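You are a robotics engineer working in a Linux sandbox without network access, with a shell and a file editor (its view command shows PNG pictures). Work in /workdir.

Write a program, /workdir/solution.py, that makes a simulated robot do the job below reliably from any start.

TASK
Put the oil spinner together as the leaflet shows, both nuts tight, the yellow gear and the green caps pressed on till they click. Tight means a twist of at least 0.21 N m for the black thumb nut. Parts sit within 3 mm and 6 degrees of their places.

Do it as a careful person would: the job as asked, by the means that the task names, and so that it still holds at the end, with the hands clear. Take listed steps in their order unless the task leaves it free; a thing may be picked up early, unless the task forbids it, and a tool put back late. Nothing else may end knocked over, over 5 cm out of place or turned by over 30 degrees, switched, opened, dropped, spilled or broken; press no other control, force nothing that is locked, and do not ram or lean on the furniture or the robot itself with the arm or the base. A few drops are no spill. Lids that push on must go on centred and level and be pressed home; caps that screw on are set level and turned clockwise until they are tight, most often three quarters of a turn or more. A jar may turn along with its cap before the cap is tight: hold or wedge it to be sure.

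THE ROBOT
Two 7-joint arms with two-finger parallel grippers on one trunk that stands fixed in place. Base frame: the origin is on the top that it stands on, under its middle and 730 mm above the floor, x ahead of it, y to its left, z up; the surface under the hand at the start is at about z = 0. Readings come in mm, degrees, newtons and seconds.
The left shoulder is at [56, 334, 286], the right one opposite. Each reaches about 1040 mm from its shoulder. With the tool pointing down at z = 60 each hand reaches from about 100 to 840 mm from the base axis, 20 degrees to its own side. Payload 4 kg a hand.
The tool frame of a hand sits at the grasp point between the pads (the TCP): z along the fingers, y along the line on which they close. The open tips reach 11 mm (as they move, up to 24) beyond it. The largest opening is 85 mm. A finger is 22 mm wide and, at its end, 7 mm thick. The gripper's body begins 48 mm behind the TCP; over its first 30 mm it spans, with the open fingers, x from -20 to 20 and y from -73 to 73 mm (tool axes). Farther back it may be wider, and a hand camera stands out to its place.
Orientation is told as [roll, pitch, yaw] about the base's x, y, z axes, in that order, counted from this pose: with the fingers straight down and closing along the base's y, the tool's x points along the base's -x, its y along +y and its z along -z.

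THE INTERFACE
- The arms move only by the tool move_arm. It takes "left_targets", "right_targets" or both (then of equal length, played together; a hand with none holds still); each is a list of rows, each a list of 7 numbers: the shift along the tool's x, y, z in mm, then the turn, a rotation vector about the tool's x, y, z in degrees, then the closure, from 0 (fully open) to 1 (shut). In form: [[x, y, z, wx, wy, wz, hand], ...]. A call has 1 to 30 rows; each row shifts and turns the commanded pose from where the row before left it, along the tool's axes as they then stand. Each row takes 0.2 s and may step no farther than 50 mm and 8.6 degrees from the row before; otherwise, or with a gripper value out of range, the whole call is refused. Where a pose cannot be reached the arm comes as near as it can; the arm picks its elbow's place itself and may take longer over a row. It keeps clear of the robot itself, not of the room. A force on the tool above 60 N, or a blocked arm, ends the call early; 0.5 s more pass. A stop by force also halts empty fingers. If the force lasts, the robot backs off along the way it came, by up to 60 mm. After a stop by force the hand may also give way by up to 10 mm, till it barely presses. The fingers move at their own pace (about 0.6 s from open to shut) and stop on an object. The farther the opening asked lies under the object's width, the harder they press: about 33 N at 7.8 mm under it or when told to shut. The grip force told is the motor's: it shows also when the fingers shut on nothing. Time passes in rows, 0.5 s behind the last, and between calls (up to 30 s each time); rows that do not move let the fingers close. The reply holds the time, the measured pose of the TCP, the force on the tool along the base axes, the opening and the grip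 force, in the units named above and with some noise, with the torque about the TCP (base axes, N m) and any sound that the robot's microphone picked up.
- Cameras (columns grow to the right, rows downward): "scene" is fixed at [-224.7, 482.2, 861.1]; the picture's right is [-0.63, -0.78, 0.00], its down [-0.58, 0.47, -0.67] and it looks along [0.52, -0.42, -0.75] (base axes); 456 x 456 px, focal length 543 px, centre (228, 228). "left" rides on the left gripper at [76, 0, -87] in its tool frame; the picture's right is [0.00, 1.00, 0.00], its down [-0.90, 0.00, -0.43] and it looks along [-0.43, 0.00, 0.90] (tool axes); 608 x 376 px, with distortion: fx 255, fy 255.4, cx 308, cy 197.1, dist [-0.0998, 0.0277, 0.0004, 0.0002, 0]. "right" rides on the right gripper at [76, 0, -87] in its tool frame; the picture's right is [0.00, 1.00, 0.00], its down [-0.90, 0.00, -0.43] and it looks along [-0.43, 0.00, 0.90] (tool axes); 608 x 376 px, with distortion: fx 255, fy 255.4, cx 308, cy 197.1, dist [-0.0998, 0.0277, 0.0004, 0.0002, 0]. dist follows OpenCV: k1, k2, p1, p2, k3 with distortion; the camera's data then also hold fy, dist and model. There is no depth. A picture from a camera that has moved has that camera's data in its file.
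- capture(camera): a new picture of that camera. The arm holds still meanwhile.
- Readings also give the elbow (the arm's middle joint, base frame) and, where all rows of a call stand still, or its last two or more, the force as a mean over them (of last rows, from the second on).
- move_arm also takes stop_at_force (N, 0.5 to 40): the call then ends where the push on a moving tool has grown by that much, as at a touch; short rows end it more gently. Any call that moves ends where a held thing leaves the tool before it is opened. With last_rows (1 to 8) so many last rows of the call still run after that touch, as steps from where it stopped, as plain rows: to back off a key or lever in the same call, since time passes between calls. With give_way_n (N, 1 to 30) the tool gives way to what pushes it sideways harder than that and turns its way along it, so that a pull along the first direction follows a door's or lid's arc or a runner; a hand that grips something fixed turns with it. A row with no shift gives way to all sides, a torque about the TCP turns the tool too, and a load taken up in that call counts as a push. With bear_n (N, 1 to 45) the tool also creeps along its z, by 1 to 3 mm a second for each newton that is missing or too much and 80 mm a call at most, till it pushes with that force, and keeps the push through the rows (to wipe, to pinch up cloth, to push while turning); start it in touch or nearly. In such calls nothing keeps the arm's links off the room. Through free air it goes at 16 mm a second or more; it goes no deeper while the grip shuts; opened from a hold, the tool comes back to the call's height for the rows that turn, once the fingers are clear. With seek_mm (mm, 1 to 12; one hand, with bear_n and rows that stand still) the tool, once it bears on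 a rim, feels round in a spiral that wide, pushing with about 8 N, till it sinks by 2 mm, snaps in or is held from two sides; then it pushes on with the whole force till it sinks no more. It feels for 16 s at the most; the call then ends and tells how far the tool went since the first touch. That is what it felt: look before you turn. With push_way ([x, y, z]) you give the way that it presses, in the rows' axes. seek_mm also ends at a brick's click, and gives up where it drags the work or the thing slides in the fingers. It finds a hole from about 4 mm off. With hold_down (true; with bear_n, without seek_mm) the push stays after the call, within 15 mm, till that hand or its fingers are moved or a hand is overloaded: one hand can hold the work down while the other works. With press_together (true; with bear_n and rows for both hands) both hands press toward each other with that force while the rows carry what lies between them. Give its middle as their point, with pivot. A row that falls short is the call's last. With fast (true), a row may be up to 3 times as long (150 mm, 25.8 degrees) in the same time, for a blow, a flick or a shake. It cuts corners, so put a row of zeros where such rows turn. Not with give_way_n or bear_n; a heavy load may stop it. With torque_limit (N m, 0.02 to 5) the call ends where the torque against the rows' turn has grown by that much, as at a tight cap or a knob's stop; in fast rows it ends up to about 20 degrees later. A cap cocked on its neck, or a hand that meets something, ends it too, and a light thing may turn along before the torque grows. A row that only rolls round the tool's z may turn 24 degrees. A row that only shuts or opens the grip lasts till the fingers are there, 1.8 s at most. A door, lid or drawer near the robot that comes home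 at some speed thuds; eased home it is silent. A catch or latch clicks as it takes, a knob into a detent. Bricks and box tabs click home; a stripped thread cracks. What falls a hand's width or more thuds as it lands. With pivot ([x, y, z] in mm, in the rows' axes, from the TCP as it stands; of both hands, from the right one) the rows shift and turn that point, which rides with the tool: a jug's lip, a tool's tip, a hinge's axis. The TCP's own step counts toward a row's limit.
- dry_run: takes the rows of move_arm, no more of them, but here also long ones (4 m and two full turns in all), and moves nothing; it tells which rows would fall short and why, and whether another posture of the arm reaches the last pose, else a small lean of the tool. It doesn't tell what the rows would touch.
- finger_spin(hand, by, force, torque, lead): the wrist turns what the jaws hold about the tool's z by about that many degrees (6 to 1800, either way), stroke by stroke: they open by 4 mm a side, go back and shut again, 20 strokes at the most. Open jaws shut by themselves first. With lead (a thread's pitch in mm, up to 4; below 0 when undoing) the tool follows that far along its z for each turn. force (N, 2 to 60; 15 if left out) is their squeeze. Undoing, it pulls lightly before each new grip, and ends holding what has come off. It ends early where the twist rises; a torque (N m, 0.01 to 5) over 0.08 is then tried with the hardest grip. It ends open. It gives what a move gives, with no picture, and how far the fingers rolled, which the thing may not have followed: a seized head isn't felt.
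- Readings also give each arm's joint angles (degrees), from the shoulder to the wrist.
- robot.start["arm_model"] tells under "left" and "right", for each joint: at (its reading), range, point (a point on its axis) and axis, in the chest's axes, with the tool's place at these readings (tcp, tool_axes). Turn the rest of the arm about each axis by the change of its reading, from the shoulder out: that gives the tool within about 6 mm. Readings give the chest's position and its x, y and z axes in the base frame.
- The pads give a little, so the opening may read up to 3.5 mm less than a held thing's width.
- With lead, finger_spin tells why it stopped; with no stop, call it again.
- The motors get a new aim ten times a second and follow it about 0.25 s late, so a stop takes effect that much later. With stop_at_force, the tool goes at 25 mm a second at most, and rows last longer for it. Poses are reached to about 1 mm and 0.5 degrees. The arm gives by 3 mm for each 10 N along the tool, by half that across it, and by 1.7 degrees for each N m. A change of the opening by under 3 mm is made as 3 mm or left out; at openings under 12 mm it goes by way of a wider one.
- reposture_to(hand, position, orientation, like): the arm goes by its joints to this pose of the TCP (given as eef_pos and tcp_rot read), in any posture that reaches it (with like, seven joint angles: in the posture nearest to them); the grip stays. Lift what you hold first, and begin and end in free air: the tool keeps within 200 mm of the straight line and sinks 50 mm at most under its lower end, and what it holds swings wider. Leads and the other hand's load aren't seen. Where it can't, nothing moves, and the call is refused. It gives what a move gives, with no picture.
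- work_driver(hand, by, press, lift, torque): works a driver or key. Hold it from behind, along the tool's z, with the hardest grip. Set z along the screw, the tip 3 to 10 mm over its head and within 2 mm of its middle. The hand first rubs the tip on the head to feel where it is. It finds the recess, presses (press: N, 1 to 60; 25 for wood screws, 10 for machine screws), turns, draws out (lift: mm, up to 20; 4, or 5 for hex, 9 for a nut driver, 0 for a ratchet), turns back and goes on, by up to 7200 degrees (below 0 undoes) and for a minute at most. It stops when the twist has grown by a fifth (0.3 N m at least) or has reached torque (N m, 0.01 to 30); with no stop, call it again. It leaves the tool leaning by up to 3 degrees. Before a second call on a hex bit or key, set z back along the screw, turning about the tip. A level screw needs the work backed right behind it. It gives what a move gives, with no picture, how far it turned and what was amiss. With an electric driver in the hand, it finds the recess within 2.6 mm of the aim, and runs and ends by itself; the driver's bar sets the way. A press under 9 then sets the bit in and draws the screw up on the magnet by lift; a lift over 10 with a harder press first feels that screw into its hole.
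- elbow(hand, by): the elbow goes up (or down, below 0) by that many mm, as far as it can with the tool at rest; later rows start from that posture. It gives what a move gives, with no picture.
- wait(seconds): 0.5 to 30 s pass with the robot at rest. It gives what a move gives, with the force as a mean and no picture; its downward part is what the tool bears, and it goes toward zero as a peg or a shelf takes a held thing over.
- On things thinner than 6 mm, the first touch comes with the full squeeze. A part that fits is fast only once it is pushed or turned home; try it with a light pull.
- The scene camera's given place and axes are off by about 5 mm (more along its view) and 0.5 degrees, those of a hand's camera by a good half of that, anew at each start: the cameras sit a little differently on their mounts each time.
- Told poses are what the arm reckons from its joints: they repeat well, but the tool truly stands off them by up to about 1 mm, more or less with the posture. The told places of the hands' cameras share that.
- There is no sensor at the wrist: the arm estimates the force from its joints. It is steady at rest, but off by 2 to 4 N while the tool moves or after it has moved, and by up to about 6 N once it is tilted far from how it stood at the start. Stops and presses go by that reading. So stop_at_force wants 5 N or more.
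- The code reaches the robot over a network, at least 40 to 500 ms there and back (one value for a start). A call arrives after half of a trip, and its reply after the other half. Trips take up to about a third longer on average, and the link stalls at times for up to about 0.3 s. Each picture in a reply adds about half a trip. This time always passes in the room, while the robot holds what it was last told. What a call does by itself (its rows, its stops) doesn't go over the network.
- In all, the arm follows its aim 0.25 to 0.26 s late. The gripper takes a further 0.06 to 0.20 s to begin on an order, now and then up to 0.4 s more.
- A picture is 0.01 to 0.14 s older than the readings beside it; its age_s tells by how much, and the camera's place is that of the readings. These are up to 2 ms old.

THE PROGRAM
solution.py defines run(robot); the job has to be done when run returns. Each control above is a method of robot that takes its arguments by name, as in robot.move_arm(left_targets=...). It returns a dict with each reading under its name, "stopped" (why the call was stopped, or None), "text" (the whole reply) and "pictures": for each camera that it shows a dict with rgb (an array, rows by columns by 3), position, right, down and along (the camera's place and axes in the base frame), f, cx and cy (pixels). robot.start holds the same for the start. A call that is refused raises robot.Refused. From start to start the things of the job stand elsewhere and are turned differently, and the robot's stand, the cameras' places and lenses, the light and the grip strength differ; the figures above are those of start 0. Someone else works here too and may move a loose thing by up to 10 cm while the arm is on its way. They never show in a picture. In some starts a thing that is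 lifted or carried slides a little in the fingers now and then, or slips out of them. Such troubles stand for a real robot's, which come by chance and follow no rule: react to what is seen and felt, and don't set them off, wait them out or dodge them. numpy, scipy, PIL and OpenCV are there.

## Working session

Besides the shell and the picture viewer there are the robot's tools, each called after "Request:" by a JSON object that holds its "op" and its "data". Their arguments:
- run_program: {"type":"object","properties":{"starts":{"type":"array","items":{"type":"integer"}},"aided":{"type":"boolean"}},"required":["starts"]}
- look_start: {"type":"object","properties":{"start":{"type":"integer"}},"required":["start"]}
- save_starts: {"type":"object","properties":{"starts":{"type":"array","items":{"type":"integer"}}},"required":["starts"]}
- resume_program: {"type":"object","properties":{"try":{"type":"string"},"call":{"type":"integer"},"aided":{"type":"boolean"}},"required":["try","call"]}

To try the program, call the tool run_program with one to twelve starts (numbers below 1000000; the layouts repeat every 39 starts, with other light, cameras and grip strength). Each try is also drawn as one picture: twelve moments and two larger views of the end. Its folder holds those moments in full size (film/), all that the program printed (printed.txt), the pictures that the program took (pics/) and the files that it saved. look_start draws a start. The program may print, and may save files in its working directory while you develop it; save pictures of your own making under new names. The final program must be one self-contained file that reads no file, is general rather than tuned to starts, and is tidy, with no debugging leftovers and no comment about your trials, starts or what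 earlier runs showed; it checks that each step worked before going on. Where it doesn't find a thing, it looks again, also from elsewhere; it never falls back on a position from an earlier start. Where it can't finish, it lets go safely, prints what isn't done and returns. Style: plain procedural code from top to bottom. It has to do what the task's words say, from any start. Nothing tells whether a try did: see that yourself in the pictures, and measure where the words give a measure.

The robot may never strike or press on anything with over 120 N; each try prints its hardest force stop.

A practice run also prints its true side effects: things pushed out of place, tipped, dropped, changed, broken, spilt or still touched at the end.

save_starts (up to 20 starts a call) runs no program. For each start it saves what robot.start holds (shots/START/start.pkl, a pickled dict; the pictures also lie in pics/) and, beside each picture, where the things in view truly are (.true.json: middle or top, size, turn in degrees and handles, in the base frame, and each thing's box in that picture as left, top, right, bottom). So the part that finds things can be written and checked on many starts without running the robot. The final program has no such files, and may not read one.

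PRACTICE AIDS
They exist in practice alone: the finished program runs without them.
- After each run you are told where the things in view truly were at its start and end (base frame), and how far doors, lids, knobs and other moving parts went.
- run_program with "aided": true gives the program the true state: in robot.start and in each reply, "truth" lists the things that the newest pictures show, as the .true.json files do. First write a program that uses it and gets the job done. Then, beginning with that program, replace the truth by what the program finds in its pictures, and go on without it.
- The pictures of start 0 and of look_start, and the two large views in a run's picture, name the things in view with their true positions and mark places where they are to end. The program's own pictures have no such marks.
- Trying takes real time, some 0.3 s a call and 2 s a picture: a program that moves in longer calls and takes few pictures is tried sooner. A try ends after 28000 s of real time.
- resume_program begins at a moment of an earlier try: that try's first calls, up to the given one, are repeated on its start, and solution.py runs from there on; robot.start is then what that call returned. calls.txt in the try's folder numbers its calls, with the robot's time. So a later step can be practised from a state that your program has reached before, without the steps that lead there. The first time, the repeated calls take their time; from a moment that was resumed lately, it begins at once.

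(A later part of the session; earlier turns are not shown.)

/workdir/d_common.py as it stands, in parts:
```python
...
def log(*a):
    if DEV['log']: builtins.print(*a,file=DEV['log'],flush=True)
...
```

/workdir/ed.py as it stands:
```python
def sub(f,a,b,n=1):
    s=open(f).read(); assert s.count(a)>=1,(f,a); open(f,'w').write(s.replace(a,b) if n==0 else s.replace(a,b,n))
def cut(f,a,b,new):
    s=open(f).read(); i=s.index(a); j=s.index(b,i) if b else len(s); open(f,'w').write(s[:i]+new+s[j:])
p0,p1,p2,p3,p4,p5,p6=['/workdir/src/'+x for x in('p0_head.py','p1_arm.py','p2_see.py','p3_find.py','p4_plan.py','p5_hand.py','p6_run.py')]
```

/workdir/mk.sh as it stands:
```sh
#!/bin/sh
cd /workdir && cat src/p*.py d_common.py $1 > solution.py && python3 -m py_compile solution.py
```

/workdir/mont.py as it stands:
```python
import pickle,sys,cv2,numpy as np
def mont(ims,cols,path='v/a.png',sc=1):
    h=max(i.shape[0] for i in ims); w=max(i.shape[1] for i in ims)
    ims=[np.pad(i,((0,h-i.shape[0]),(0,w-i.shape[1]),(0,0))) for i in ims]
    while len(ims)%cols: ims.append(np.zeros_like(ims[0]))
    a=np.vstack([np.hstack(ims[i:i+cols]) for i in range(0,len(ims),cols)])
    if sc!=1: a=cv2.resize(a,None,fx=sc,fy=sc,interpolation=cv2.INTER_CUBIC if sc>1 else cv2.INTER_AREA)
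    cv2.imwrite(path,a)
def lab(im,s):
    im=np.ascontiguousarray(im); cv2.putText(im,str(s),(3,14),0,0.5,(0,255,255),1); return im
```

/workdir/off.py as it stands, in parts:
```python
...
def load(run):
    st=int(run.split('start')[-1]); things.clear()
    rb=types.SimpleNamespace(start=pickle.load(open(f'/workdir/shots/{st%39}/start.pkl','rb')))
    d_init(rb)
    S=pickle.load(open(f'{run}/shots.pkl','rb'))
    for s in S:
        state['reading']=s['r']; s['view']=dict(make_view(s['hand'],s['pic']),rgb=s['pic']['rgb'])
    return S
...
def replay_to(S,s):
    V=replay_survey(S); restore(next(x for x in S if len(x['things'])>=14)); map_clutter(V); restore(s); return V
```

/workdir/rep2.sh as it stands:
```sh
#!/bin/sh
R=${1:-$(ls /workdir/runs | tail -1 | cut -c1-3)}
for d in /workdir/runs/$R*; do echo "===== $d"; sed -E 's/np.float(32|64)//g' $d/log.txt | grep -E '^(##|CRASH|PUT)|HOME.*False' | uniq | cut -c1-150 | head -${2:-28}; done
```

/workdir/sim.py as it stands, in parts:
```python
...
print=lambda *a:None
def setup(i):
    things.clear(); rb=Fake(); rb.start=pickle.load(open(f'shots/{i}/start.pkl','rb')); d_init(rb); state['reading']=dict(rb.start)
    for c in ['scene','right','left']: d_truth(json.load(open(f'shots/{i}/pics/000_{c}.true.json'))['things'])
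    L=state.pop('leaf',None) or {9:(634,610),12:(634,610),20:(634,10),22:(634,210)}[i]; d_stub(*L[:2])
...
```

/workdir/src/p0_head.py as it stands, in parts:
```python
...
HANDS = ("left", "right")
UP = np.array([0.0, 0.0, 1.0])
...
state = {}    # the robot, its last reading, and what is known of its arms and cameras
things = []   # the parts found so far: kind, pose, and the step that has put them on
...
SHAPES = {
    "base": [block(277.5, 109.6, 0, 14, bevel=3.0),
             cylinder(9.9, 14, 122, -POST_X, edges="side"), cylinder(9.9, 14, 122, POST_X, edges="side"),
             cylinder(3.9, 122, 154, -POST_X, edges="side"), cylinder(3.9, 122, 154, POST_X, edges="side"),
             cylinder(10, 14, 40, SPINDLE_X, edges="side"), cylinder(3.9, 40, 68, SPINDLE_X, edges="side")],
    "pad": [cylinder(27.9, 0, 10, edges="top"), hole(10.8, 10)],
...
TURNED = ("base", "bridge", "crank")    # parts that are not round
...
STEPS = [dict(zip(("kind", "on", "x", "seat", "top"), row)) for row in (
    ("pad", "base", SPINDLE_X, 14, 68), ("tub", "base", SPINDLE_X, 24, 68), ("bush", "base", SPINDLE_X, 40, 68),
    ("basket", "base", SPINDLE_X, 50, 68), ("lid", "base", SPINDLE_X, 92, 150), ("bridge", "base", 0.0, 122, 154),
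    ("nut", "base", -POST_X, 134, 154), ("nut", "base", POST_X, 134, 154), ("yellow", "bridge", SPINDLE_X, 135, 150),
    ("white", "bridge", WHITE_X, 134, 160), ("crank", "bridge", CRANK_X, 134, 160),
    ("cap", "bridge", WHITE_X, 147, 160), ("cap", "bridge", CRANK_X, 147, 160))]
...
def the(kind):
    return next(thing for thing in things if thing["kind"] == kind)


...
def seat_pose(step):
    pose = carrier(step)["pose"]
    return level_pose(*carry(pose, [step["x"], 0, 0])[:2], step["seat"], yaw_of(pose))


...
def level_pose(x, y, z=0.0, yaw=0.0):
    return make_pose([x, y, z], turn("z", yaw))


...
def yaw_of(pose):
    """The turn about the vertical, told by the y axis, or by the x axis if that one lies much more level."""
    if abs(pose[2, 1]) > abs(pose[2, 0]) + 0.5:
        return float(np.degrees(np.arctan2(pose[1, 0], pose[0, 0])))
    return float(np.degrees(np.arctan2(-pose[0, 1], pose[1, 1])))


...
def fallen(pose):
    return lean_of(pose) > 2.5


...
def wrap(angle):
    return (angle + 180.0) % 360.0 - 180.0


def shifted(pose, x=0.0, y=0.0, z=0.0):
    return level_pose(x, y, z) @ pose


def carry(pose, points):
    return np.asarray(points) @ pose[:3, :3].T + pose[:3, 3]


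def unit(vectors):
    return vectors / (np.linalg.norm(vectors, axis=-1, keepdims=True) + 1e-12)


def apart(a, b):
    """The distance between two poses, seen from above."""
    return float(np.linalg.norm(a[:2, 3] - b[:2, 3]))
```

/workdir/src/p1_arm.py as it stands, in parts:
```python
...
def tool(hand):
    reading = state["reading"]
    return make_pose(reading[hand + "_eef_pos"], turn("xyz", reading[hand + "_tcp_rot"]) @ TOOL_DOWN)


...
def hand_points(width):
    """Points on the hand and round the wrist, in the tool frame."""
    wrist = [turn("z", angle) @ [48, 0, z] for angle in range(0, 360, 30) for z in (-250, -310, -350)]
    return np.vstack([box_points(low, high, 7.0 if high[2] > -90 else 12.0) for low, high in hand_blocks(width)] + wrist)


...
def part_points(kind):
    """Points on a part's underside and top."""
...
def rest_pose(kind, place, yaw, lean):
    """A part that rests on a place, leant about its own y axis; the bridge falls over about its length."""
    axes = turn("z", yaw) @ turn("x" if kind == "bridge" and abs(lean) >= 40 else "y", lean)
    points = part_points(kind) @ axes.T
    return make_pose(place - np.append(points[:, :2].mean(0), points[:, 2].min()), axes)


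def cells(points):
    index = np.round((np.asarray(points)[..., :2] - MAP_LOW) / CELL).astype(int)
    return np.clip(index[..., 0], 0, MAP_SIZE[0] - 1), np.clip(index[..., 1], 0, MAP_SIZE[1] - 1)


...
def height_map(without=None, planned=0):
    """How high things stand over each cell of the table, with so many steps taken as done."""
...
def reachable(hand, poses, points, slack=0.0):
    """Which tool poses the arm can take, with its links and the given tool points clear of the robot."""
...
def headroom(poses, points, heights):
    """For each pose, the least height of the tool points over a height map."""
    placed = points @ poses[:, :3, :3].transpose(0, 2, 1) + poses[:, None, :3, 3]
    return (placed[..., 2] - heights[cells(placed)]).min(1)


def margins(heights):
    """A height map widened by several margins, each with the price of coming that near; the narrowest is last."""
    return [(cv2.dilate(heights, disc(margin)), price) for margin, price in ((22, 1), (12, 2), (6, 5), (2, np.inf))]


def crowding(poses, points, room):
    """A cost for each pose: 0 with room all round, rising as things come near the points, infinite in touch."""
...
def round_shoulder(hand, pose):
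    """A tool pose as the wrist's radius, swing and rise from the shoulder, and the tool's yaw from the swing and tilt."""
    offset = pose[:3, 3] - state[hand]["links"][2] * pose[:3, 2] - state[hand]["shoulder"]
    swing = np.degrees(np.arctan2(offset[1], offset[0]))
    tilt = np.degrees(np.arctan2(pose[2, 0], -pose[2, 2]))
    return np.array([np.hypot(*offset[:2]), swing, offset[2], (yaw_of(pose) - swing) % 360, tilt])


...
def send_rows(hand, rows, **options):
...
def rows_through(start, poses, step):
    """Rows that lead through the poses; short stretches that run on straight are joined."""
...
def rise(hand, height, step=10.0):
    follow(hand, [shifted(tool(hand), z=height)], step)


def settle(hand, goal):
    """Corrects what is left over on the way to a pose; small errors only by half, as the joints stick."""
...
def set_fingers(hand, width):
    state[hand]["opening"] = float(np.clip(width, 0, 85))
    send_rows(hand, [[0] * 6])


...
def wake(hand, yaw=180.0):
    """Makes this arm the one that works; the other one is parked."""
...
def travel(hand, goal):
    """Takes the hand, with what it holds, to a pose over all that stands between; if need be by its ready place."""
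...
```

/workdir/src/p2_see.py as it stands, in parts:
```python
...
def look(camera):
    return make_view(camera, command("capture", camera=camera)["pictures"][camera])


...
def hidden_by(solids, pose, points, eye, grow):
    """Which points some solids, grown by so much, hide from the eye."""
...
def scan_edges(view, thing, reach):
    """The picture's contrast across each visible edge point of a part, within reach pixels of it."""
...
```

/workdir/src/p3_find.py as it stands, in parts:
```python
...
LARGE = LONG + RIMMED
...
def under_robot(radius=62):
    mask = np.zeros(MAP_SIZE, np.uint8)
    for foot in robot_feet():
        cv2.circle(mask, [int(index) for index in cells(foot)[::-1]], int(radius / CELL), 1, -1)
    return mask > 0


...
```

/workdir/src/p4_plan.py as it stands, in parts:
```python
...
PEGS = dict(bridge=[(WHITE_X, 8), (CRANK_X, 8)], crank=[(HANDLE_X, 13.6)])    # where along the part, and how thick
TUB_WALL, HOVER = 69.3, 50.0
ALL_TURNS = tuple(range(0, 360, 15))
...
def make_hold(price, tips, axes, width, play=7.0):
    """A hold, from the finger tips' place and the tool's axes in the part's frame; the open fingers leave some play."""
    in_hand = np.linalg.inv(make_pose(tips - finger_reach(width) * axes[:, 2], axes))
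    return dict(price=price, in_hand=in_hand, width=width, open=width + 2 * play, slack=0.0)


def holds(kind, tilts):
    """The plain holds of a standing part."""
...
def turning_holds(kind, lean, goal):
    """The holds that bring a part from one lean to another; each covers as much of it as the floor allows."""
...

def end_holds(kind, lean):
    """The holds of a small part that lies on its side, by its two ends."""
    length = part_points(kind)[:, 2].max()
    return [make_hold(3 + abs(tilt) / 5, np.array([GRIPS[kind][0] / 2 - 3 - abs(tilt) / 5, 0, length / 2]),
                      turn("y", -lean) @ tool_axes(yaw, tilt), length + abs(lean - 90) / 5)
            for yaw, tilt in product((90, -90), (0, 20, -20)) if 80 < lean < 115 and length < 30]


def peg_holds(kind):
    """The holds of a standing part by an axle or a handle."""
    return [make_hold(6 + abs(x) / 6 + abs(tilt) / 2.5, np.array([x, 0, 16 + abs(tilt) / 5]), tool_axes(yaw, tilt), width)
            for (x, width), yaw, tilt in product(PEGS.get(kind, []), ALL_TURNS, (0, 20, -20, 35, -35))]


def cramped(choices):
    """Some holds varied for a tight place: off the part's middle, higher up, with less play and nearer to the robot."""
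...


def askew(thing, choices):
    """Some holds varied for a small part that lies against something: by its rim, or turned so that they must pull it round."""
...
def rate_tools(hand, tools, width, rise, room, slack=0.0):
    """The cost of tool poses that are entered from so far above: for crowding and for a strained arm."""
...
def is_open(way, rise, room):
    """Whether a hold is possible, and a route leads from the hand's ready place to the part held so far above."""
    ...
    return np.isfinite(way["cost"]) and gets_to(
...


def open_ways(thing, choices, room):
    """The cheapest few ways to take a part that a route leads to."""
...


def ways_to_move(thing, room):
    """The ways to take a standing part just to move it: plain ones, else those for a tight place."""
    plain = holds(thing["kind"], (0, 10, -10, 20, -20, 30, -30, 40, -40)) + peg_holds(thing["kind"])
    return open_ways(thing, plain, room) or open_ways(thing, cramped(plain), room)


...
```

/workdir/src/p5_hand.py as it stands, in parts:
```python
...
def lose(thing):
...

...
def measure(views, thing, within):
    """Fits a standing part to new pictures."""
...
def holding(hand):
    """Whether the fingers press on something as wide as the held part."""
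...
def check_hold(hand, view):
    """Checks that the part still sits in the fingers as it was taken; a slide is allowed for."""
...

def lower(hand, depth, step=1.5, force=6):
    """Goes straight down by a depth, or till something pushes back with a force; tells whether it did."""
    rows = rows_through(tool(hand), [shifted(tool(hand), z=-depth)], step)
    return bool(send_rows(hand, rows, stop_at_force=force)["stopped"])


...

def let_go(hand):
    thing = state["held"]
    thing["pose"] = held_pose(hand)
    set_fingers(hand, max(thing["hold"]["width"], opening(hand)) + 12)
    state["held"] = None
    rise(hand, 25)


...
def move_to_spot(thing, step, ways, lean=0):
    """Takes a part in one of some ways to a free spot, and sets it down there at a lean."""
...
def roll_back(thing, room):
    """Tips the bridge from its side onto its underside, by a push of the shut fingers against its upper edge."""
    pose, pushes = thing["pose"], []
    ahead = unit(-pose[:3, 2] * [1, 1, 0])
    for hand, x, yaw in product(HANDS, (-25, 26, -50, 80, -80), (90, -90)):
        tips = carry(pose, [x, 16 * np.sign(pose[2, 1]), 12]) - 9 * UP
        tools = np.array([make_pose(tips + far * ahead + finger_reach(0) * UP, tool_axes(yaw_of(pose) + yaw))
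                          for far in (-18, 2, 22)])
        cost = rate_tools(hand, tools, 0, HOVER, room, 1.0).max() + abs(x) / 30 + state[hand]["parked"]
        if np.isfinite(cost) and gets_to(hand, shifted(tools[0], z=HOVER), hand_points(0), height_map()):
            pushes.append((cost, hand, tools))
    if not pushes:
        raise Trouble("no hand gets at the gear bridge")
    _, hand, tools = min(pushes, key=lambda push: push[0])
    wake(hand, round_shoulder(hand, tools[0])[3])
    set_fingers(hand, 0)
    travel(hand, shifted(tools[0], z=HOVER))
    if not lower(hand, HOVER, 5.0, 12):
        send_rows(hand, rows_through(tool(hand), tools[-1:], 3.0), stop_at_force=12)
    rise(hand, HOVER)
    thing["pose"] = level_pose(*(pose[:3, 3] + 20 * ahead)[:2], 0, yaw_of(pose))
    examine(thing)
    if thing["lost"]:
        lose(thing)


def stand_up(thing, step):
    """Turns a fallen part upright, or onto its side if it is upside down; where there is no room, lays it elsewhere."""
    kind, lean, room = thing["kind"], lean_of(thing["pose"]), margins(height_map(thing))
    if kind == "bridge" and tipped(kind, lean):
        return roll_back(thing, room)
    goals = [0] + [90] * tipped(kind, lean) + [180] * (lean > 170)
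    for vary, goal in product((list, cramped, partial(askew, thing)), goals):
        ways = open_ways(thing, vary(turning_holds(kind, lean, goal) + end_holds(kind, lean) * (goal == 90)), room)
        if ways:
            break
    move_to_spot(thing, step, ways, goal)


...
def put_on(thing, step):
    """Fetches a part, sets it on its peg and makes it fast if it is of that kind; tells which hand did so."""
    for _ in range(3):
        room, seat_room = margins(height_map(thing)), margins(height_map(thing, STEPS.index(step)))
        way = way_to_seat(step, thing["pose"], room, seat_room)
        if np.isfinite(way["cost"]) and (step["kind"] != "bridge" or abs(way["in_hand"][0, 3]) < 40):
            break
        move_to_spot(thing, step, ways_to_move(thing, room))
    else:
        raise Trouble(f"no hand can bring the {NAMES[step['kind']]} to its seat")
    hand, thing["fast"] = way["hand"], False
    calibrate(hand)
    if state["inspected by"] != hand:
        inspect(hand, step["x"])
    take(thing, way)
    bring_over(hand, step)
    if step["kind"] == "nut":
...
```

```bash
cd /workdir; ./rep2.sh "" 26 | grep -v "^PUT.*lean 0" | cut -c1-135; python3 t22.py runs/046*; grep -l -E "leant|blocked" runs/046*/log.txt
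```

```text
===== /workdir/runs/046_start323
## The oil spinner is together.
## rss 447 cpu 54
===== /workdir/runs/046_start324
## thumb nut: the thumb nut has slipped from the fingers
## LIES nut 3 lean 180 sup 0.59 ev 58 col 0.92 [386.0, 927.0, 17.0] [([385.0, 927.0], 0.0, -133.0, 180)]
PUT [379.0, 920.0, 14.0] lean 90
## LIES nut 3 lean 90 sup 0.55 ev 36 col 0.96 [379.0, 918.0, 14.0] [([371.0, 921.0], -6.0, 61.0, 90)]
## LIES nut 3 lean 0 sup 0.59 ev 36 col 0.92 [372.0, 922.0, 0.0] [([370.0, 922.0], 0.0, -83.0, 0)]
## crank wheel: the left hand did not arrive (stopped in row 14 (left hand): the held thing left the tool; the commanded pose is now th
## LIES crank 3 lean 0 sup 0.73 ev 125 col 0.94 [415.0, 525.0, -0.0] [([414.0, 526.0], 0.0, 92.0, 0)]
## The oil spinner is together.
## rss 460 cpu 70
===== /workdir/runs/046_start325
## LIES tub 2 lean 0 sup 0.62 ev 86 col -1.00 [144.0, 476.0, 0.0] [([142.0, 477.0], 0.0, -96.0, 0)]
## The oil spinner is together.
## rss 714 cpu 64
===== /workdir/runs/046_start326
## crank wheel: the left hand did not arrive (stopped in row 9 (left hand): the held thing left the tool; the commanded pose is now the
## LIES crank 3 lean 0 sup 0.69 ev 108 col 0.96 [131.0, -152.0, -0.0] [([131.0, -152.0], 0.0, 40.0, 0)]
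## green cap: the left hand did not arrive (stopped in row 6 (left hand): the held thing left the tool; the commanded pose is now the m
## LIES cap 3 lean 0 sup 0.56 ev 9 col 0.67 [292.0, 95.0, 14.0] [([293.0, 94.0], 14.0, -104.0, 0)]
## green cap: no hand can take the green cap
## Not put on: green cap, green cap
## rss 528 cpu 78
===== /workdir/runs/046_start327
## LIES bridge 3 lean 0 sup 0.71 ev 228 col 0.94 [82.0, -610.0, 0.0] [([82.0, -610.0], 0.0, 120.0, 0)]
## steel tub: the left hand did not arrive (stopped in row 3 (left hand): the held thing left the tool; the commanded pose is now the m
## LIES tub 2 lean 0 sup 0.69 ev 104 col -1.00 [256.0, 409.0, 0.0] [([256.0, 409.0], 0.0, 148.0, 0)]
## lid: the lid is not home
## white gear: the right hand did not arrive (stopped in row 12 (right hand): the held thing left the tool; the commanded pose is now t
## LIES white 3 lean 0 sup 0.75 ev 54 col 0.68 [204.0, -22.0, -0.0] [([204.0, -22.0], 0.0, 108.0, 0)]
## green cap: the green cap has slipped from the fingers
## LIES cap 3 lean 90 sup 0.63 ev 35 col 1.00 [441.0, 222.0, 10.0] [([444.0, 214.0], -3.0, -160.0, 90)]
PUT [367.0, 369.0, 8.0] lean 90
## LIES cap 3 lean 90 sup 0.56 ev 20 col 1.00 [366.0, 370.0, 9.0] [([373.0, 376.0], -2.0, -58.0, 90)]
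## LIES cap 3 lean 0 sup 0.68 ev 26 col 1.00 [566.0, 467.0, 0.0] [([565.0, 467.0], 0.0, -43.0, 0)]
## The oil spinner is together.
## rss 565 cpu 108
===== /workdir/runs/046_start328
## The oil spinner is together.
## rss 519 cpu 54
runs/046_start328 leaflet 436 449 take left [606.2, 370.7, 58.1] [634. 110. 133.] [640. 108. 133.] -91.0
```

```bash
cd /workdir; cat x6.py; echo ------; cat x7.py; sed -E 's/np.float(32|64)//g' runs/046_start326/log.txt | tail -22 | cut -c1-200
```

```text
_run=run
def run(robot):
    global bring_over, follow, do_step
    d_hook(); d_hook2()
    rng=np.random.default_rng(int(abs(robot.start['left_eef_pos'][0])*10)+SEED)
    _bo,_fo,_ds=bring_over,follow,do_step
    def cut_follow(hand,poses,step=40.0):
        global follow
        follow=_fo
        P=[tool(hand)]+poses; fine=[]
        for a,b in zip(P,P[1:]):
            n=int(np.linalg.norm(a[:3,3]-b[:3,3])/10)+1
            fine+=[make_pose(a[:3,3]+(b[:3,3]-a[:3,3])*(i+1)/n,b[:3,:3]) for i in range(n)]
        n=int(len(fine)*rng.uniform(0.25,1.0))
        if NEAR: far=rng.uniform(*NEAR); n=next(i for i,p in enumerate(fine) if apart(p,fine[-1])<far)+1
        _fo(hand,fine[:max(1,n)],step)
        k=state['held']['kind']; old=state[hand]['opening']; p=held_pose(hand); s=next(s for s in STEPS if s['kind']==k and not any(t['step'] is s for t in things))
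        set_fingers(hand,state['held']['hold']['width']+5); r=command('wait',seconds=3); set_fingers(hand,old)
        raise Trouble('FORCED DROP %s at %s, %.0f from its seat'%(k,p[:3,3].round(),apart(p,seat_pose(s))))
    def bring_over(hand,step):
        global follow
        if DROPS.get(step['kind'],0)>0:
            DROPS[step['kind']]-=1; follow=cut_follow
        try: _bo(hand,step)
        finally: follow=_fo
    def do_step(step):
        if not any(DROPS.values()) and step['kind']!=DEV.get('kind'): raise KeyboardInterrupt
        DEV['kind']=step['kind']; _ds(step)
    try: _run(robot)
    except KeyboardInterrupt: log('## ALL DROPS DONE')
    except Exception as e:
        import traceback; log('CRASH',traceback.format_exc()[-900:])
    finally: d_dump()
------
def run(robot):
    # resume from an earlier try: restores the program's state from that try's last shot
    d_hook(); d_hook2(); things.clear(); d_init(robot)
    import glob
    S=pickle.load(open(glob.glob('/workdir/runs/'+RES[0])[0]+'/shots.pkl','rb'))
    st=pickle.load(open('/workdir/shots/%d/start.pkl'%(int(RES[0].split('start')[1])%39),'rb'))
    state['robot']=type('R',(),dict(start=st)); read_arms(); state['robot']=robot
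    V=[]
    for s in S:
        if s['tag']=='views_from' and not s['things']:
            state['reading']=s['r']; V.append(make_view(s['hand'],s['pic']))
            if len(V)>1: map_clutter(V)
    things[:]=next(x for x in S if len(x['things'])>=14)['things']; map_clutter(V); del V
    s=[x for x in S if x['n']<=RES[1]][-1]; things[:]=s['things']
    for t in things:
        if t['step']: t['step']=next(x for x in STEPS if x==t['step'])
    for h in HANDS:
        state[h]['mount']=s['mounts'][h]; state[h]['calibrated']=bool(s['mounts'][h].any()); state[h]['parked']=robot.start[h+'_eef_pos'][2]>600
    state['reading']=robot.start; state['mapped']=True; del S
    left=[x for x in STEPS if not any(t['step'] is x for t in things)]
    t=next(t for t in things if t['kind']==left[0]['kind'] and not t['step'])
    t.update(lost=True,pose=level_pose(*robot.start[s['hand']+'_eef_pos'][:2],0,yaw_of(t['pose'])))
    try:
        recover(left[0])
        while left and work_on(left[0]): left.pop(0)
        withdraw((left or STEPS)[0]); print('LEFT',len(left))
    except Exception as e:
        import traceback; log('CRASH',traceback.format_exc()[-900:])
    finally: d_dump()
     seen-believed [((0.55), [-0.3, 0.1, 0.5]), ((0.57), [-1.2, 0.2, 2.0]), ((0.2), [-0.0, -0.0, 7.9])] used [0. 0. 0.] col -1.00
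704 t1504 follow/travel l [355.0, 93.8, 150.3] F [0.2, 1.2, 0.5] op 7.3 0.0 z=121.5 ['stopped in row 6 (left hand): the held thing left the tool; the commanded pose is now the measured one']
## green cap: the left hand did not arrive (stopped in row 6 (left hand): the held thing left the tool; the commanded pose is now the measured one)
705 t1505 set_fingers/let_go l [354.9, 94.0, 149.9] F [0.4, 0.1, 0.6] op 28.0 0.1 z=121.1 
LOCATE cap 0.39 [292.0, 94.0, 14.0] 0 [([293.0, 94.0], 14.0, -104.0, 0)] [0.12, 0.07]
## LIES cap 3 lean 0 sup 0.56 ev 9 col 0.67 [292.0, 95.0, 14.0] [([293.0, 94.0], 14.0, -104.0, 0)]
== STEP cap
## green cap: no hand can take the green cap
== STEP cap
## green cap: no hand can take the green cap
== STEP cap
## green cap: no hand can take the green cap
== STEP cap
## green cap: no hand can take the green cap
== STEP cap
## green cap: no hand can take the green cap
== STEP cap
## green cap: no hand can take the green cap
== STEP cap
## green cap: no hand can take the green cap
## Not put on: green cap, green cap
## rss 528 cpu 78
```

```bash
cd /workdir; python3 - <<'E'
from ed import *
sub(p4,'''    return dict(price=price, in_hand=in_hand, width=width, open=width + 2 * play, slack=0.0)
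''','''    return dict(price=price, in_hand=in_hand, width=width, open=width + 2 * play, slack=0.0, entry=0 * UP)
''')
sub(p4,'''for yaw, tilt in product((90, -90), (0, 20, -20)) if''','''for yaw, tilt in product((90, -90), tilts) if''')
sub(p4,'def end_holds(kind, lean):','def end_holds(kind, lean, tilts):')
sub(p4,'''def ways_to_move(thing, room):''','''def ways_from_aside(thing, choices, room):
    """The cheapest few ways to take a part from under something: the leaning hand goes down beside it and slides in."""
    spins = ALL_TURNS if thing["kind"] not in TURNED and not fallen(thing["pose"]) else [0]
    near = sorted((part for part in things if part is not thing and apart(part["pose"], thing["pose"]) < 300),
                  key=lambda part: part["kind"] not in LARGE)
    ways = []
    for hold, spin in product(sorted(choices, key=lambda hold: hold["price"]), spins):
        pose, points = thing["pose"] @ level_pose(0, 0, 0, spin), hand_points(round(hold["open"]))
        grasp = pose @ np.linalg.inv(hold["in_hand"])
        entry = -ENTRY * unit(grasp[:3, 2] * [1, 1, 0])
        tools, low = np.array([grasp, shifted(grasp, *entry)]), carry(grasp, points[points[:, 2] > -200]) + UP
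        if grasp[2, 2] < -0.96 or headroom(tools[:1], points, state["clutter"])[0] < 0.2:
            continue
        costs = {hand: rate_tools(hand, tools[1:], hold["open"], HOVER, room, 1.0)[0] + hold["price"]
                 for hand in HANDS if reachable(hand, tools[:1], points, 1.0)[0]}
        if min(costs.values(), default=np.inf) == np.inf or any(
                hidden_by(SHAPES[part["kind"]], part["pose"], low, low + entry, 2).any() for part in near):
            continue
        for hand, cost in costs.items():
            way = dict(hold, kind=thing["kind"], hand=hand, pose=pose, cost=cost, entry=entry)
            ways += [way] * is_open(dict(way, pose=shifted(pose, *entry)), 30, room)
        if len(ways) >= 8:
            break
    return sorted(ways, key=lambda way: way["cost"])


def ways_to_move(thing, room):''')
sub(p4,'TUB_WALL, HOVER = 69.3, 50.0','TUB_WALL, HOVER, ENTRY = 69.3, 50.0, 55.0\nSLANTS = (20, -20, 30, -30, 40, -40, 50, -50)')
sub(p5,'end_holds(kind, lean) * (goal == 90)','end_holds(kind, lean, (0, 20, -20)) * (goal == 90)')
E
cat > t29.py <<'E'
# dead area round the spinner for small parts, before and after the slide-in holds
import sys; args=sys.argv[1:]; sys.argv=sys.argv[:1]; __name__='x'
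exec(open('sim.py').read())
kind,lean=args[0],int(args[1]); rng=np.random.default_rng(1)
res=[]
for lay in map(int,args[2:]):
    setup(lay); state['left']['parked']=state['right']['parked']=False
    n=[s['kind'] for s in STEPS].index(kind)
    for step in STEPS[:n]:
        t=next((t for t in things if t['kind']==step['kind'] and not t['step']),None)
        if t is None: t=dict(kind=step['kind'],lost=False); things.append(t)
        t['pose']=seat_pose(step); t['step']=step
    th=next(t for t in things if t['kind']==kind and not t['step']); base=the('base')['pose']
    others=[t for t in things if t is not th]; room=margins(height_map(th)); out=[]
    while len(out)<14:
        x,y=rng.uniform(-175,175),rng.uniform(-110,110); z=14 if abs(x)<138 and abs(y)<54 else 0
        pose=rest_pose(kind,carry(base,[x,y,z]),rng.uniform(0,360),lean); P=carry(pose,part_points(kind))+0.3*UP
        if any(hidden_by(SHAPES[o['kind']],o['pose'],P,P+0.01*UP,0).any() for o in others) or state['clutter'][cells(P)].any() or under_robot()[cells(P)].any(): continue
        th['pose']=pose; t0=time.time()
        if lean==0: a=bool(ways_to_move(th,room)); b=a or bool(ways_from_aside(th,cramped(holds(kind,SLANTS)),room))
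        else:
            goals=[0,90]+[180]*(lean>170)
            a=any(open_ways(th,vary(turning_holds(kind,lean,goal)+end_holds(kind,lean,(0,20,-20))*(goal==90)),room) for vary,goal in product((list,cramped,partial(askew,th)),goals))
            b=a or any(ways_from_aside(th,cramped(turning_holds(kind,lean,goal)+end_holds(kind,lean,SLANTS)*(goal==90)),room) for goal in goals)
        out.append('.' if a else '%s(%d,%d)%.0fs'%('+' if b else 'X',x,y,time.time()-t0)); res.append((a,b))
    builtins.print(kind,lean,lay,' '.join(out),flush=True)
builtins.print(kind,lean,'before %.2f after %.2f'%tuple(np.mean(res,0)))
E
(python3 t29.py cap 0 14 0 3 8 > v/a1.txt 2>&1 & python3 t29.py cap 90 14 0 3 8 > v/a2.txt 2>&1; wait); cat v/a1.txt v/a2.txt
```

```text
cap 0 14 . . X(114,-19)5s . X(-59,63)4s . X(-103,-52)3s X(-76,-3)4s . X(-78,-74)3s . +(96,24)3s . .
Traceback (most recent call last):
  File "/workdir/t29.py", line 20, in <module>
    if lean==0: a=bool(ways_to_move(th,room)); b=a or bool(ways_from_aside(th,cramped(holds(kind,SLANTS)),room))
                                                           ~~~~~~~~~~~~~~~^^^^^^^^^^^^^^^^^^^^^^^^^^^^^^^^^^^^^
  File "/workdir/src/p4_plan.py", line 165, in ways_from_aside
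    ways += [way] * is_open(dict(way, pose=shifted(pose, *entry)), 30, room)
            ~~~~~~^~~~~~~~~~~~~~~~~~~~~~~~~~~~~~~~~~~~~~~~~~~~~~~~~~~~~~~~~~
TypeError: can't multiply sequence by non-int of type 'numpy.bool'
cap 90 14 . . X(114,-19)2s . . X(-103,-52)2s . X(-78,-74)2s . +(96,24)2s . X(-153,31)2s X(32,-52)2s .
Traceback (most recent call last):
  File "/workdir/t29.py", line 24, in <module>
    b=a or any(ways_from_aside(th,cramped(turning_holds(kind,lean,goal)+end_holds(kind,lean,SLANTS)*(goal==90)),room) for goal in goals)
           ~~~^^^^^^^^^^^^^^^^^^^^^^^^^^^^^^^^^^^^^^^^^^^^^^^^^^^^^^^^^^^^^^^^^^^^^^^^^^^^^^^^^^^^^^^^^^^^^^^^^^^^^^^^^^^^^^^^^^^^^^^^^^
  File "/workdir/t29.py", line 24, in <genexpr>
    b=a or any(ways_from_aside(th,cramped(turning_holds(kind,lean,goal)+end_holds(kind,lean,SLANTS)*(goal==90)),room) for goal in goals)
               ~~~~~~~~~~~~~~~^^^^^^^^^^^^^^^^^^^^^^^^^^^^^^^^^^^^^^^^^^^^^^^^^^^^^^^^^^^^^^^^^^^^^^^^^^^^^^^^^^^^^^^
  File "/workdir/src/p4_plan.py", line 165, in ways_from_aside
    ways += [way] * is_open(dict(way, pose=shifted(pose, *entry)), 30, room)
            ~~~~~~^~~~~~~~~~~~~~~~~~~~~~~~~~~~~~~~~~~~~~~~~~~~~~~~~~~~~~~~~~
TypeError: can't multiply sequence by non-int of type 'numpy.bool'
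```

```bash
cd /workdir; python3 - <<'E'
from ed import *
sub(p4,'''            ways += [way] * is_open(dict(way, pose=shifted(pose, *entry)), 30, room)
''','''            if is_open(dict(way, pose=shifted(pose, *entry)), 30, room):
                ways.append(way)
''')
sub('t29.py',"        th['pose']=pose;","        if z and np.hypot(x+29,y)<79: continue\n        th['pose']=pose;")
E
(python3 t29.py cap 0 14 0 3 8 > v/a1.txt 2>&1 & python3 t29.py cap 90 14 0 3 8 > v/a2.txt 2>&1; wait); cat v/a1.txt v/a2.txt
```

```text
cap 0 14 . . X(114,-19)5s . X(-59,63)4s . X(-103,-52)3s . X(-78,-74)3s . +(96,24)3s . . .
cap 0 0 . . . . . . . . . . . . . .
cap 0 3 . . . . . . . . +(90,21)5s X(66,0)5s X(-4,-63)4s X(94,5)5s . .
cap 0 8 X(-109,-23)5s . X(43,42)4s . . +(86,-12)5s . . . X(-39,64)4s . +(-148,101)2s X(95,6)5s .
cap 0 before 0.73 after 0.80
cap 90 14 . . X(114,-19)2s . . X(-103,-52)2s . X(-78,-74)2s . +(96,24)2s . X(-153,31)2s X(32,-52)2s .
cap 90 0 . . . . . . . . . +(-117,-27)2s . . . +(78,33)2s
cap 90 3 . . . . . . +(90,21)2s X(66,0)2s X(94,5)2s . . X(-109,-23)2s +(119,-24)2s X(43,42)2s
cap 90 8 . . X(86,-12)2s . . . . +(-148,101)2s X(95,6)2s . . . . .
cap 90 before 0.70 after 0.80
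```

```bash
cd /workdir; for d in runs/0[2-4]*; do [ -f $d/log.txt ] || continue; if grep -q "FORCED" $d/log.txt; then f=F; else f=N; fi; s=$(grep -c -E "^## .*(left the tool|slipped|shifted in)" $d/log.txt); r=$(grep -E "^## (Not put|The oil|ALL DROPS|LEFT)|^CRASH" $d/log.txt | cut -c1-30); why=""; case "$r" in *Not*) why=$(grep "^## " $d/log.txt | grep -v -E "LIES|Not put|rss" | tail -1 | cut -c1-70);; esac; echo "$f ${d#runs/} slips=$s $r $why"; done > v/all.txt; grep -c "^N" v/all.txt; grep "^N" v/all.txt | awk '{split($3,a,"=");s+=a[2]} END{print s}'; grep -v "The oil" v/all.txt | grep -v "ALL DROPS" | cut -c1-130
```

```text
94
60
N 020_start12 slips=0 CRASH on.py", line 1378, in ex 
N 020_start28 slips=0 CRASH            ~~~~~~~^^^^^ 
N 020_start5 slips=0  
N 020_start6 slips=0 CRASH on.py", line 1378, in ex 
N 021_start12 slips=0  
N 021_start28 slips=0  
N 021_start6 slips=0  
N 021_start9 slips=0  
N 022_start3 slips=0 ## Not put on: green cap, gree ## green cap: no hand can take the green cap
N 023_start5 slips=0 ## Not put on: green cap, gree ## green cap: the green cap cannot be found
N 023_start6 slips=4 ## Not put on: green cap ## green cap: the green cap is not where it was
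N 023_start7 slips=0 ## Not put on: thumb nut, yell ## thumb nut: the left hand did not arrive (out of reach)
N 024_start39 slips=0 CRASH Traceback (most recent c 
N 024_start40 slips=0  
N 024_start41 slips=1  
N 024_start47 slips=0  
N 025_start0 slips=0  
N 025_start1 slips=1  
N 026_start10 slips=0 ## Not put on: gear bridge, th ## gear bridge: no hand can take the gear bridge
N 026_start13 slips=0 ## Not put on: red pad, steel  ## red pad: no hand can take the red pad
N 026_start7 slips=0 ## Not put on: thumb nut, yell ## thumb nut: no hand can bring the thumb nut to its seat
N 027_start11 slips=0 ## Not put on: red pad, steel  ## the right hand has no way to [ 370. -280.  320.]
N 029_start22 slips=0  
N 029_start23 slips=0 ## Not put on: crank wheel, gr ## crank wheel: no hand can take the crank wheel
N 029_start24 slips=0 ## Not put on: red pad, steel  ## red pad: the sieve basket cannot be found
N 029_start25 slips=1 ## Not put on: steel tub, bras ## steel tub: the steel tub cannot be found
N 035_start38 slips=1 ## Not put on: crank wheel, gr ## crank wheel: no hand can take the crank wheel
N 036_start146 slips=1 ## Not put on: gear bridge, th ## gear bridge: the gear bridge cannot be found
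N 036_start38 slips=1 ## Not put on: lid, gear bridg ## lid: no hand can take the lid
N 037_start146 slips=1 ## LEFT 0 
F 038_start206 slips=0 ## Not put on: gear bridge, th ## there is no free spot for the gear bridge
F 039_start210 slips=0 ## Not put on: brass bush, sie ## brass bush: no hand can take the brass bush
F 039_start211 slips=0 ## Not put on: thumb nut, thum ## the left hand did not arrive (stopped in row 4 (left hand): the arm
F 039_start212 slips=2 ## Not put on: yellow gear, wh ## yellow gear: no hand can take the yellow gear
F 040_start215 slips=0 ## Not put on: sieve basket, l ## sieve basket: the sieve basket is not where it was
F 040_start216 slips=0 ## Not put on: steel tub, bras ## steel tub: the steel tub cannot be found
F 040_start217 slips=0 ## Not put on: lid, gear bridg ## lid: no hand can take the lid
F 040_start218 slips=0 ## Not put on: lid, gear bridg ## lid: the left hand did not arrive (stopped in row 1 (left hand): th
F 040_start219 slips=0 ## Not put on: sieve basket, l ## sieve basket: the right hand did not arrive (out of reach)
F 042_start215 slips=0 ## Not put on: lid, gear bridg ## lid: the lid cannot be found
F 042_start216 slips=0 ## Not put on: steel tub, bras ## steel tub: no hand can take the steel tub
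N 044_start315 slips=2 ## Not put on: thumb nut, thum ## thumb nut: no hand can take the thumb nut
N 046_start326 slips=2 ## Not put on: green cap, gree ## green cap: no hand can take the green cap
```

```bash
cd /workdir; python3 - <<'E'
import glob,re,numpy as np
for d in sorted(glob.glob('runs/0[34]*')):
    try: L=re.sub(r'np.float\d+','',open(d+'/log.txt').read()).split('\n')
    except: continue
    if any('FORCED' in l for l in L): continue
    base=None; out=[]
    for i,l in enumerate(L):
        m=re.search(r'INSPECT \w+ \[\(\[([-\d.]+), ([-\d.]+)\], ([-\d.]+)',l)
        if m: base=list(map(float,m.groups()))
        if l.startswith('## ') and re.search('left the tool|slipped|shifted in',l) and base:
            for k in L[i:i+40]:
                m=re.search(r'(?:LIES|LOCATE) (\w+).*\[\(\[([-\d.]+), ([-\d.]+)\], ([-\d.]+), ([-\d.]+), (\d+)\)',k)
                if m:
                    x,y=float(m[2])-base[0],float(m[3])-base[1]; a=np.radians(base[2]); u,v=x*np.cos(a)+y*np.sin(a),-x*np.sin(a)+y*np.cos(a)
                    out.append('%s%s(%d,%d,z%s,t%s)'%('*' if abs(u)<175 and abs(v)<110 else '',m[1],u,v,m[4][:-2],m[6])); break
    if out: print(d[5:],*out)
E
```

```text
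034_start32 nut(205,0,z0,t0)
035_start34 *tub(164,101,z-2,t7) tub(134,156,z0,t0)
035_start38 *yellow(90,107,z0,t0)
036_start146 bridge(93,216,z-12,t117)
036_start202 white(-98,145,z0,t0)
036_start38 lid(229,130,z-2,t5)
037_start146 white(78,292,z0,t0)
043_start307 bridge(-230,-134,z0,t0)
043_start309 tub(-385,-98,z0,t0)
043_start310 bridge(-408,66,z0,t0) nut(199,99,z0,t0) yellow(68,-157,z-2,t90)
043_start311 cap(-32,244,z-2,t90)
044_start315 bush(327,-126,z0,t0) bridge(-204,89,z0,t0)
044_start316 bridge(200,108,z0,t0)
044_start317 nut(212,-117,z0,t0)
045_start315 bush(165,-214,z0,t0) bush(161,-221,z0,t0) basket(-221,110,z0,t0)
045_start318 basket(-225,-243,z0,t0) cap(-95,-207,z-2,t90)
045_start319 nut(154,266,z0,t0) white(-9,124,z0,t0)
046_start324 nut(28,-342,z0,t180) crank(-278,-81,z0,t0)
046_start326 crank(294,-97,z0,t0) *cap(37,45,z14,t0)
046_start327 tub(-318,-36,z0,t0) *white(112,-89,z0,t0) cap(-123,150,z-3,t90)
```

```bash
cd /workdir; cat > t30.py <<'E'
from off import *
import time
S=load('runs/046_start326'); s=S[-1]; replay_to(S,s)
th=[t for t in things if t['kind']=='cap' and abs(t['pose'][0,3]-293)<90][0]; th['pose']=level_pose(292,95,14); room=margins(height_map(th))
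print([(t['kind'],t['pose'][:3,3].round()) for t in things if t['kind'] in('cap','base')], s['n'])
for name,ch in (('slants',cramped(holds('cap',SLANTS))),('fine',cramped(holds('cap',(25,-25,35,-35,45,-45,60,-60)))),('askew',askew(th,holds('cap',SLANTS)))):
    t0=time.time(); W=ways_from_aside(th,ch,room); print(name,len(W),time.time()-t0)
    for w in W[:5]:
        g=w['pose']@np.linalg.inv(w['in_hand']); print(w['hand'],round(w['cost'],1),g[:3,3],g[:3,2],yaw_of(g))
E
python3 t30.py
```

```text
[('base', array([251., 135.,  -0.])), ('cap', array([292.,  95.,  14.])), ('cap', array([443., 259.,  -0.]))] 731
slants 8 2.6801846027374268
left 24.0 [301.02  79.38  46.57] [-0.32  0.56 -0.77] 119.99999999999999
left 25.0 [301.6   78.37  42.53] [-0.38  0.66 -0.64] 119.99999999999999
right 27.1 [301.02  79.38  46.57] [-0.32  0.56 -0.77] 119.99999999999999
right 27.7 [301.02  79.38  46.57] [-0.32  0.56 -0.77] -59.99999999999999
right 29.0 [301.6   78.37  42.53] [-0.38  0.66 -0.64] 119.99999999999999
fine 8 2.5692880153656006
left 26.0 [301.92  77.82  45.62] [-0.35  0.61 -0.71] 119.99999999999999
right 28.7 [306.86  80.14  43.85] [-0.41  0.41 -0.82] -45.000000000000014
right 29.6 [301.92  77.82  45.62] [-0.35  0.61 -0.71] 119.99999999999999
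right 30.3 [301.92  77.82  45.62] [-0.35  0.61 -0.71] -59.99999999999999
right 31.0 [302.5   76.81  43.85] [-0.29  0.5  -0.82] -59.99999999999999
askew 8 5.142061710357666
left 25.0 [301.6   78.37  42.53] [-0.38  0.66 -0.64] 119.99999999999999
right 29.0 [301.6   78.37  42.53] [-0.38  0.66 -0.64] 119.99999999999999
left 29.3 [303.39  81.42  42.2 ] [-0.32  0.38 -0.87] 130.0
left 29.3 [302.17  80.48  42.2 ] [-0.29  0.41 -0.87] 125.00000000000001
right 29.5 [303.39  81.42  42.2 ] [-0.32  0.38 -0.87] 130.0
```

```bash
cd /workdir; python3 - <<'E'
from ed import *
cut(p5,'def lower(hand','def let_go(','''def creep(hand, goal, step, force):
    """Goes straight to a pose, or till something pushes back with a force; tells whether it did."""
    return bool(send_rows(hand, rows_through(tool(hand), [goal], step), stop_at_force=force)["stopped"])


def lower(hand, depth, step=1.5, force=6):
    return creep(hand, shifted(tool(hand), z=-depth), step, force)


def reach_round(thing, way):
    """Brings the open fingers round a part, measuring it from above on the way if it lies in the open."""
    hand, thing["pose"], entry = way["hand"], way["pose"], way["entry"]
    above = shifted(thing["pose"] @ np.linalg.inv(way["in_hand"]), *entry[:2], HOVER)
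    roomy = not way["slack"] and crowding(above[None], hand_points(85), margins(height_map()))[0] < 5
    wake(hand, round_shoulder(hand, above)[3])
    if not roomy:
        set_fingers(hand, way["open"])
    travel(hand, above)
    if roomy:
        set_fingers(hand, 85)
    view = look(hand)
    if scan_edges(view, thing, 2) and not entry.any():
        measure([view], thing, 6)
    grasp = thing["pose"] @ np.linalg.inv(way["in_hand"])
    beside = shifted(grasp, *entry)
    if apart(beside, above) > 18 or abs(wrap(yaw_of(beside) - yaw_of(above))) > 20:
        lose(thing)
    set_fingers(hand, way["open"])
    settle(hand, shifted(beside, z=HOVER))
    if lower(hand, HOVER - 3, 5.0, 12):
        lose(thing)
    settle(hand, beside)
    if entry.any() and creep(hand, grasp, 4.0, 12):
        creep(hand, beside, 4.0, 25)
        lose(thing)
    settle(hand, grasp)


def take(thing, way):
    hand, in_hand = way["hand"], way["in_hand"].copy()
    reach_round(thing, way)
    set_fingers(hand, max(way["width"] - 9, 0))
    in_hand[[0, 2], 3] = (np.linalg.inv(tool(hand)) @ thing["pose"])[[0, 2], 3]
    thing["way"], thing["hold"], state["held"] = way, dict(way, in_hand=in_hand), thing
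    beside = shifted(tool(hand), *way["entry"][:2], 2)
    if way["entry"].any() and creep(hand, beside, 4.0, 25):
        creep(hand, beside, 4.0, 25)
    if not holding(hand):
        let_go(hand)
        lose(thing)
    rise(hand, 30)
    check_hold(hand, look(hand))


''')
sub(p5,'''        send_rows(hand, rows_through(tool(hand), tools[-1:], 3.0), stop_at_force=12)
''','''        creep(hand, tools[-1], 3.0, 12)
''')
cut(p5,'    for vary, goal in product((list, cramped, partial(askew, thing)), goals):','    move_to_spot(thing, step, ways, goal)','''    loose = partial(askew, thing)
    for (search, vary), goal in product(((open_ways, list), (open_ways, cramped), (open_ways, loose),
                                         (ways_from_aside, cramped), (ways_from_aside, loose)), goals):
        ways = search(thing, vary(turning_holds(kind, lean, goal) + end_holds(kind, lean) * (goal == 90)), room)
        if ways:
            break
''')
sub(p4,'''for yaw, tilt in product((90, -90), tilts) if''','''for yaw, tilt in product((90, -90), (0,) + SLANTS) if''')
sub(p4,'def end_holds(kind, lean, tilts):','def end_holds(kind, lean):')
sub(p5,'''        move_to_spot(thing, step, ways_to_move(thing, room))
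    else:''','''        slanted = holds(step["kind"], SLANTS) + peg_holds(step["kind"])
        move_to_spot(thing, step, ways_to_move(thing, room) or ways_from_aside(thing, cramped(slanted), room)
                     or ways_from_aside(thing, askew(thing, slanted), room))
    else:''')
E
sed -i 's/end_holds(kind,lean,(0,20,-20))/end_holds(kind,lean)/; s/end_holds(kind,lean,SLANTS)/end_holds(kind,lean)/' t29.py
grep -n "^704\|^705\|^70[0-9]" runs/046_start326/calls.txt | head; (echo "RES=('046_start326',705)"; cat x7.py) > x8.py; ./mk.sh x8.py
```

```text
700:700 1499.2 s move_arm
701:701 1500.7 s move_arm
702:702 1501.9 s move_arm
703:703 1502.0 s capture
704:704 1504.0 s move_arm
705:705 1505.2 s move_arm
706:706 1506.4 s move_arm
707:707 1509.1 s move_arm
708:708 1510.5 s move_arm
709:709 1510.7 s capture
```

Request:
{"op": "resume_program", "data": {"try": "046_start326", "call": 706, "aided": true}}

```text
start 326: the program ran to its end; ended at 1738 s after 137 calls; force stops 0; side effects: none; picture: runs/047_start326/film.png
truly, at the start (base frame, mm): spinner base middle [251.0, 134.0, 77.0], turned -94.0 degrees; red rubber pad middle [242.0, -76.0, 5.0], turned -122.0 degrees; steel tub middle [205.0, 401.0, 37.0], turned -92.0 degrees; brass bush middle [105.0, 40.0, 5.0], turned -108.0 degrees; sieve basket middle [399.0, 489.0, 50.0], turned 176.0 degrees; clear lid middle [405.0, -149.0, 13.0], turned -86.0 degrees; blue gear bridge middle [385.0, 174.0, 19.0], turned -94.0 degrees; white gear middle [153.0, -140.0, 6.0], turned -156.0 degrees; orange crank wheel middle [108.0, -230.0, 23.0], turned 66.0 degrees; small yellow gear middle [420.0, -11.0, 12.0], turned -83.0 degrees; black thumb nut middle [314.0, 395.0, 8.0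], turned 60.0 degrees; black thumb nut middle [135.0, 106.0, 8.0], turned -108.0 degrees; green axle cap middle [454.0, 88.0, 9.0], turned -167.0 degrees; green axle cap middle [443.0, 256.0, 9.0], turned 150.0 degrees; leaflet middle [584.0, 160.0, 133.0], turned -90.0 degrees
truly, at the end (base frame, mm): spinner base middle [250.0, 134.0, 77.0], turned -94.0 degrees; steel tub middle [253.0, 162.0, 61.0], turned -36.0 degrees; sieve basket middle [253.0, 162.0, 100.0], turned 105.0 degrees; clear lid middle [252.0, 162.0, 105.0], turned -57.0 degrees; blue gear bridge middle [250.0, 133.0, 141.0], turned -94.0 degrees; white gear middle [250.0, 133.0, 140.0], turned -160.0 degrees; orange crank wheel middle [246.0, 82.0, 157.0], turned -94.0 degrees; small yellow gear middle [253.0, 162.0, 147.0], turned -2.0 degrees; black thumb nut middle [242.0, 13.0, 142.0], turned -48.0 degrees; black thumb nut middle [259.0, 255.0, 142.0], turned -73.0 degrees; green axle cap middle [250.0, 132.0, 156.0], turned -147.0 degrees; green axle cap middle [247.0, 83.0, 156.0], turned 49.0 degrees
```

```bash
cd /workdir; ls; cat mk.sh; wc -l src/*.py; ls runs | tail -10
```

```text
__pycache__
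ana.py
cam.py
col.py
d_common.py
dbg.py
det.py
dist.py
e1.py
ed.py
mk.sh
mont.py
off.py
off_old.py
pics
reg.py
rep.py
rep2.sh
runs
shots
sim.py
sim_old.py
simall.sh
solution.py
src
src_old2
src_old3
src_old4
src_old5
src_old6
src_old7
st.py
start0
t1.py
t10.py
t11.py
t12.py
t13.py
t14.py
t15.py
t16.py
t17.py
t18.py
t19.py
t2.py
t20.py
t21.py
t22.py
t23.py
t24.py
t25.py
t26.py
t27.py
t28.py
t29.py
t3.py
t30.py
t4.py
t5.py
t6.py
t7.py
t8.py
t9.py
tab.py
tab2.py
tab3.py
truth.py
tune.py
v
vw.py
x1.py
x2.py
x3.py
x4.py
x5.py
x6.py
x7.py
x8.py
x_lib.py
#!/bin/sh
cd /workdir && cat src/p*.py d_common.py $1 > solution.py && python3 -m py_compile solution.py
   155 src/p0_head.py
   433 src/p1_arm.py
   258 src/p2_see.py
   366 src/p3_find.py
   234 src/p4_plan.py
   467 src/p5_hand.py
   121 src/p6_run.py
  2034 total
045_start320
045_start321
045_start322
046_start323
046_start324
046_start325
046_start326
046_start327
046_start328
047_start326
```

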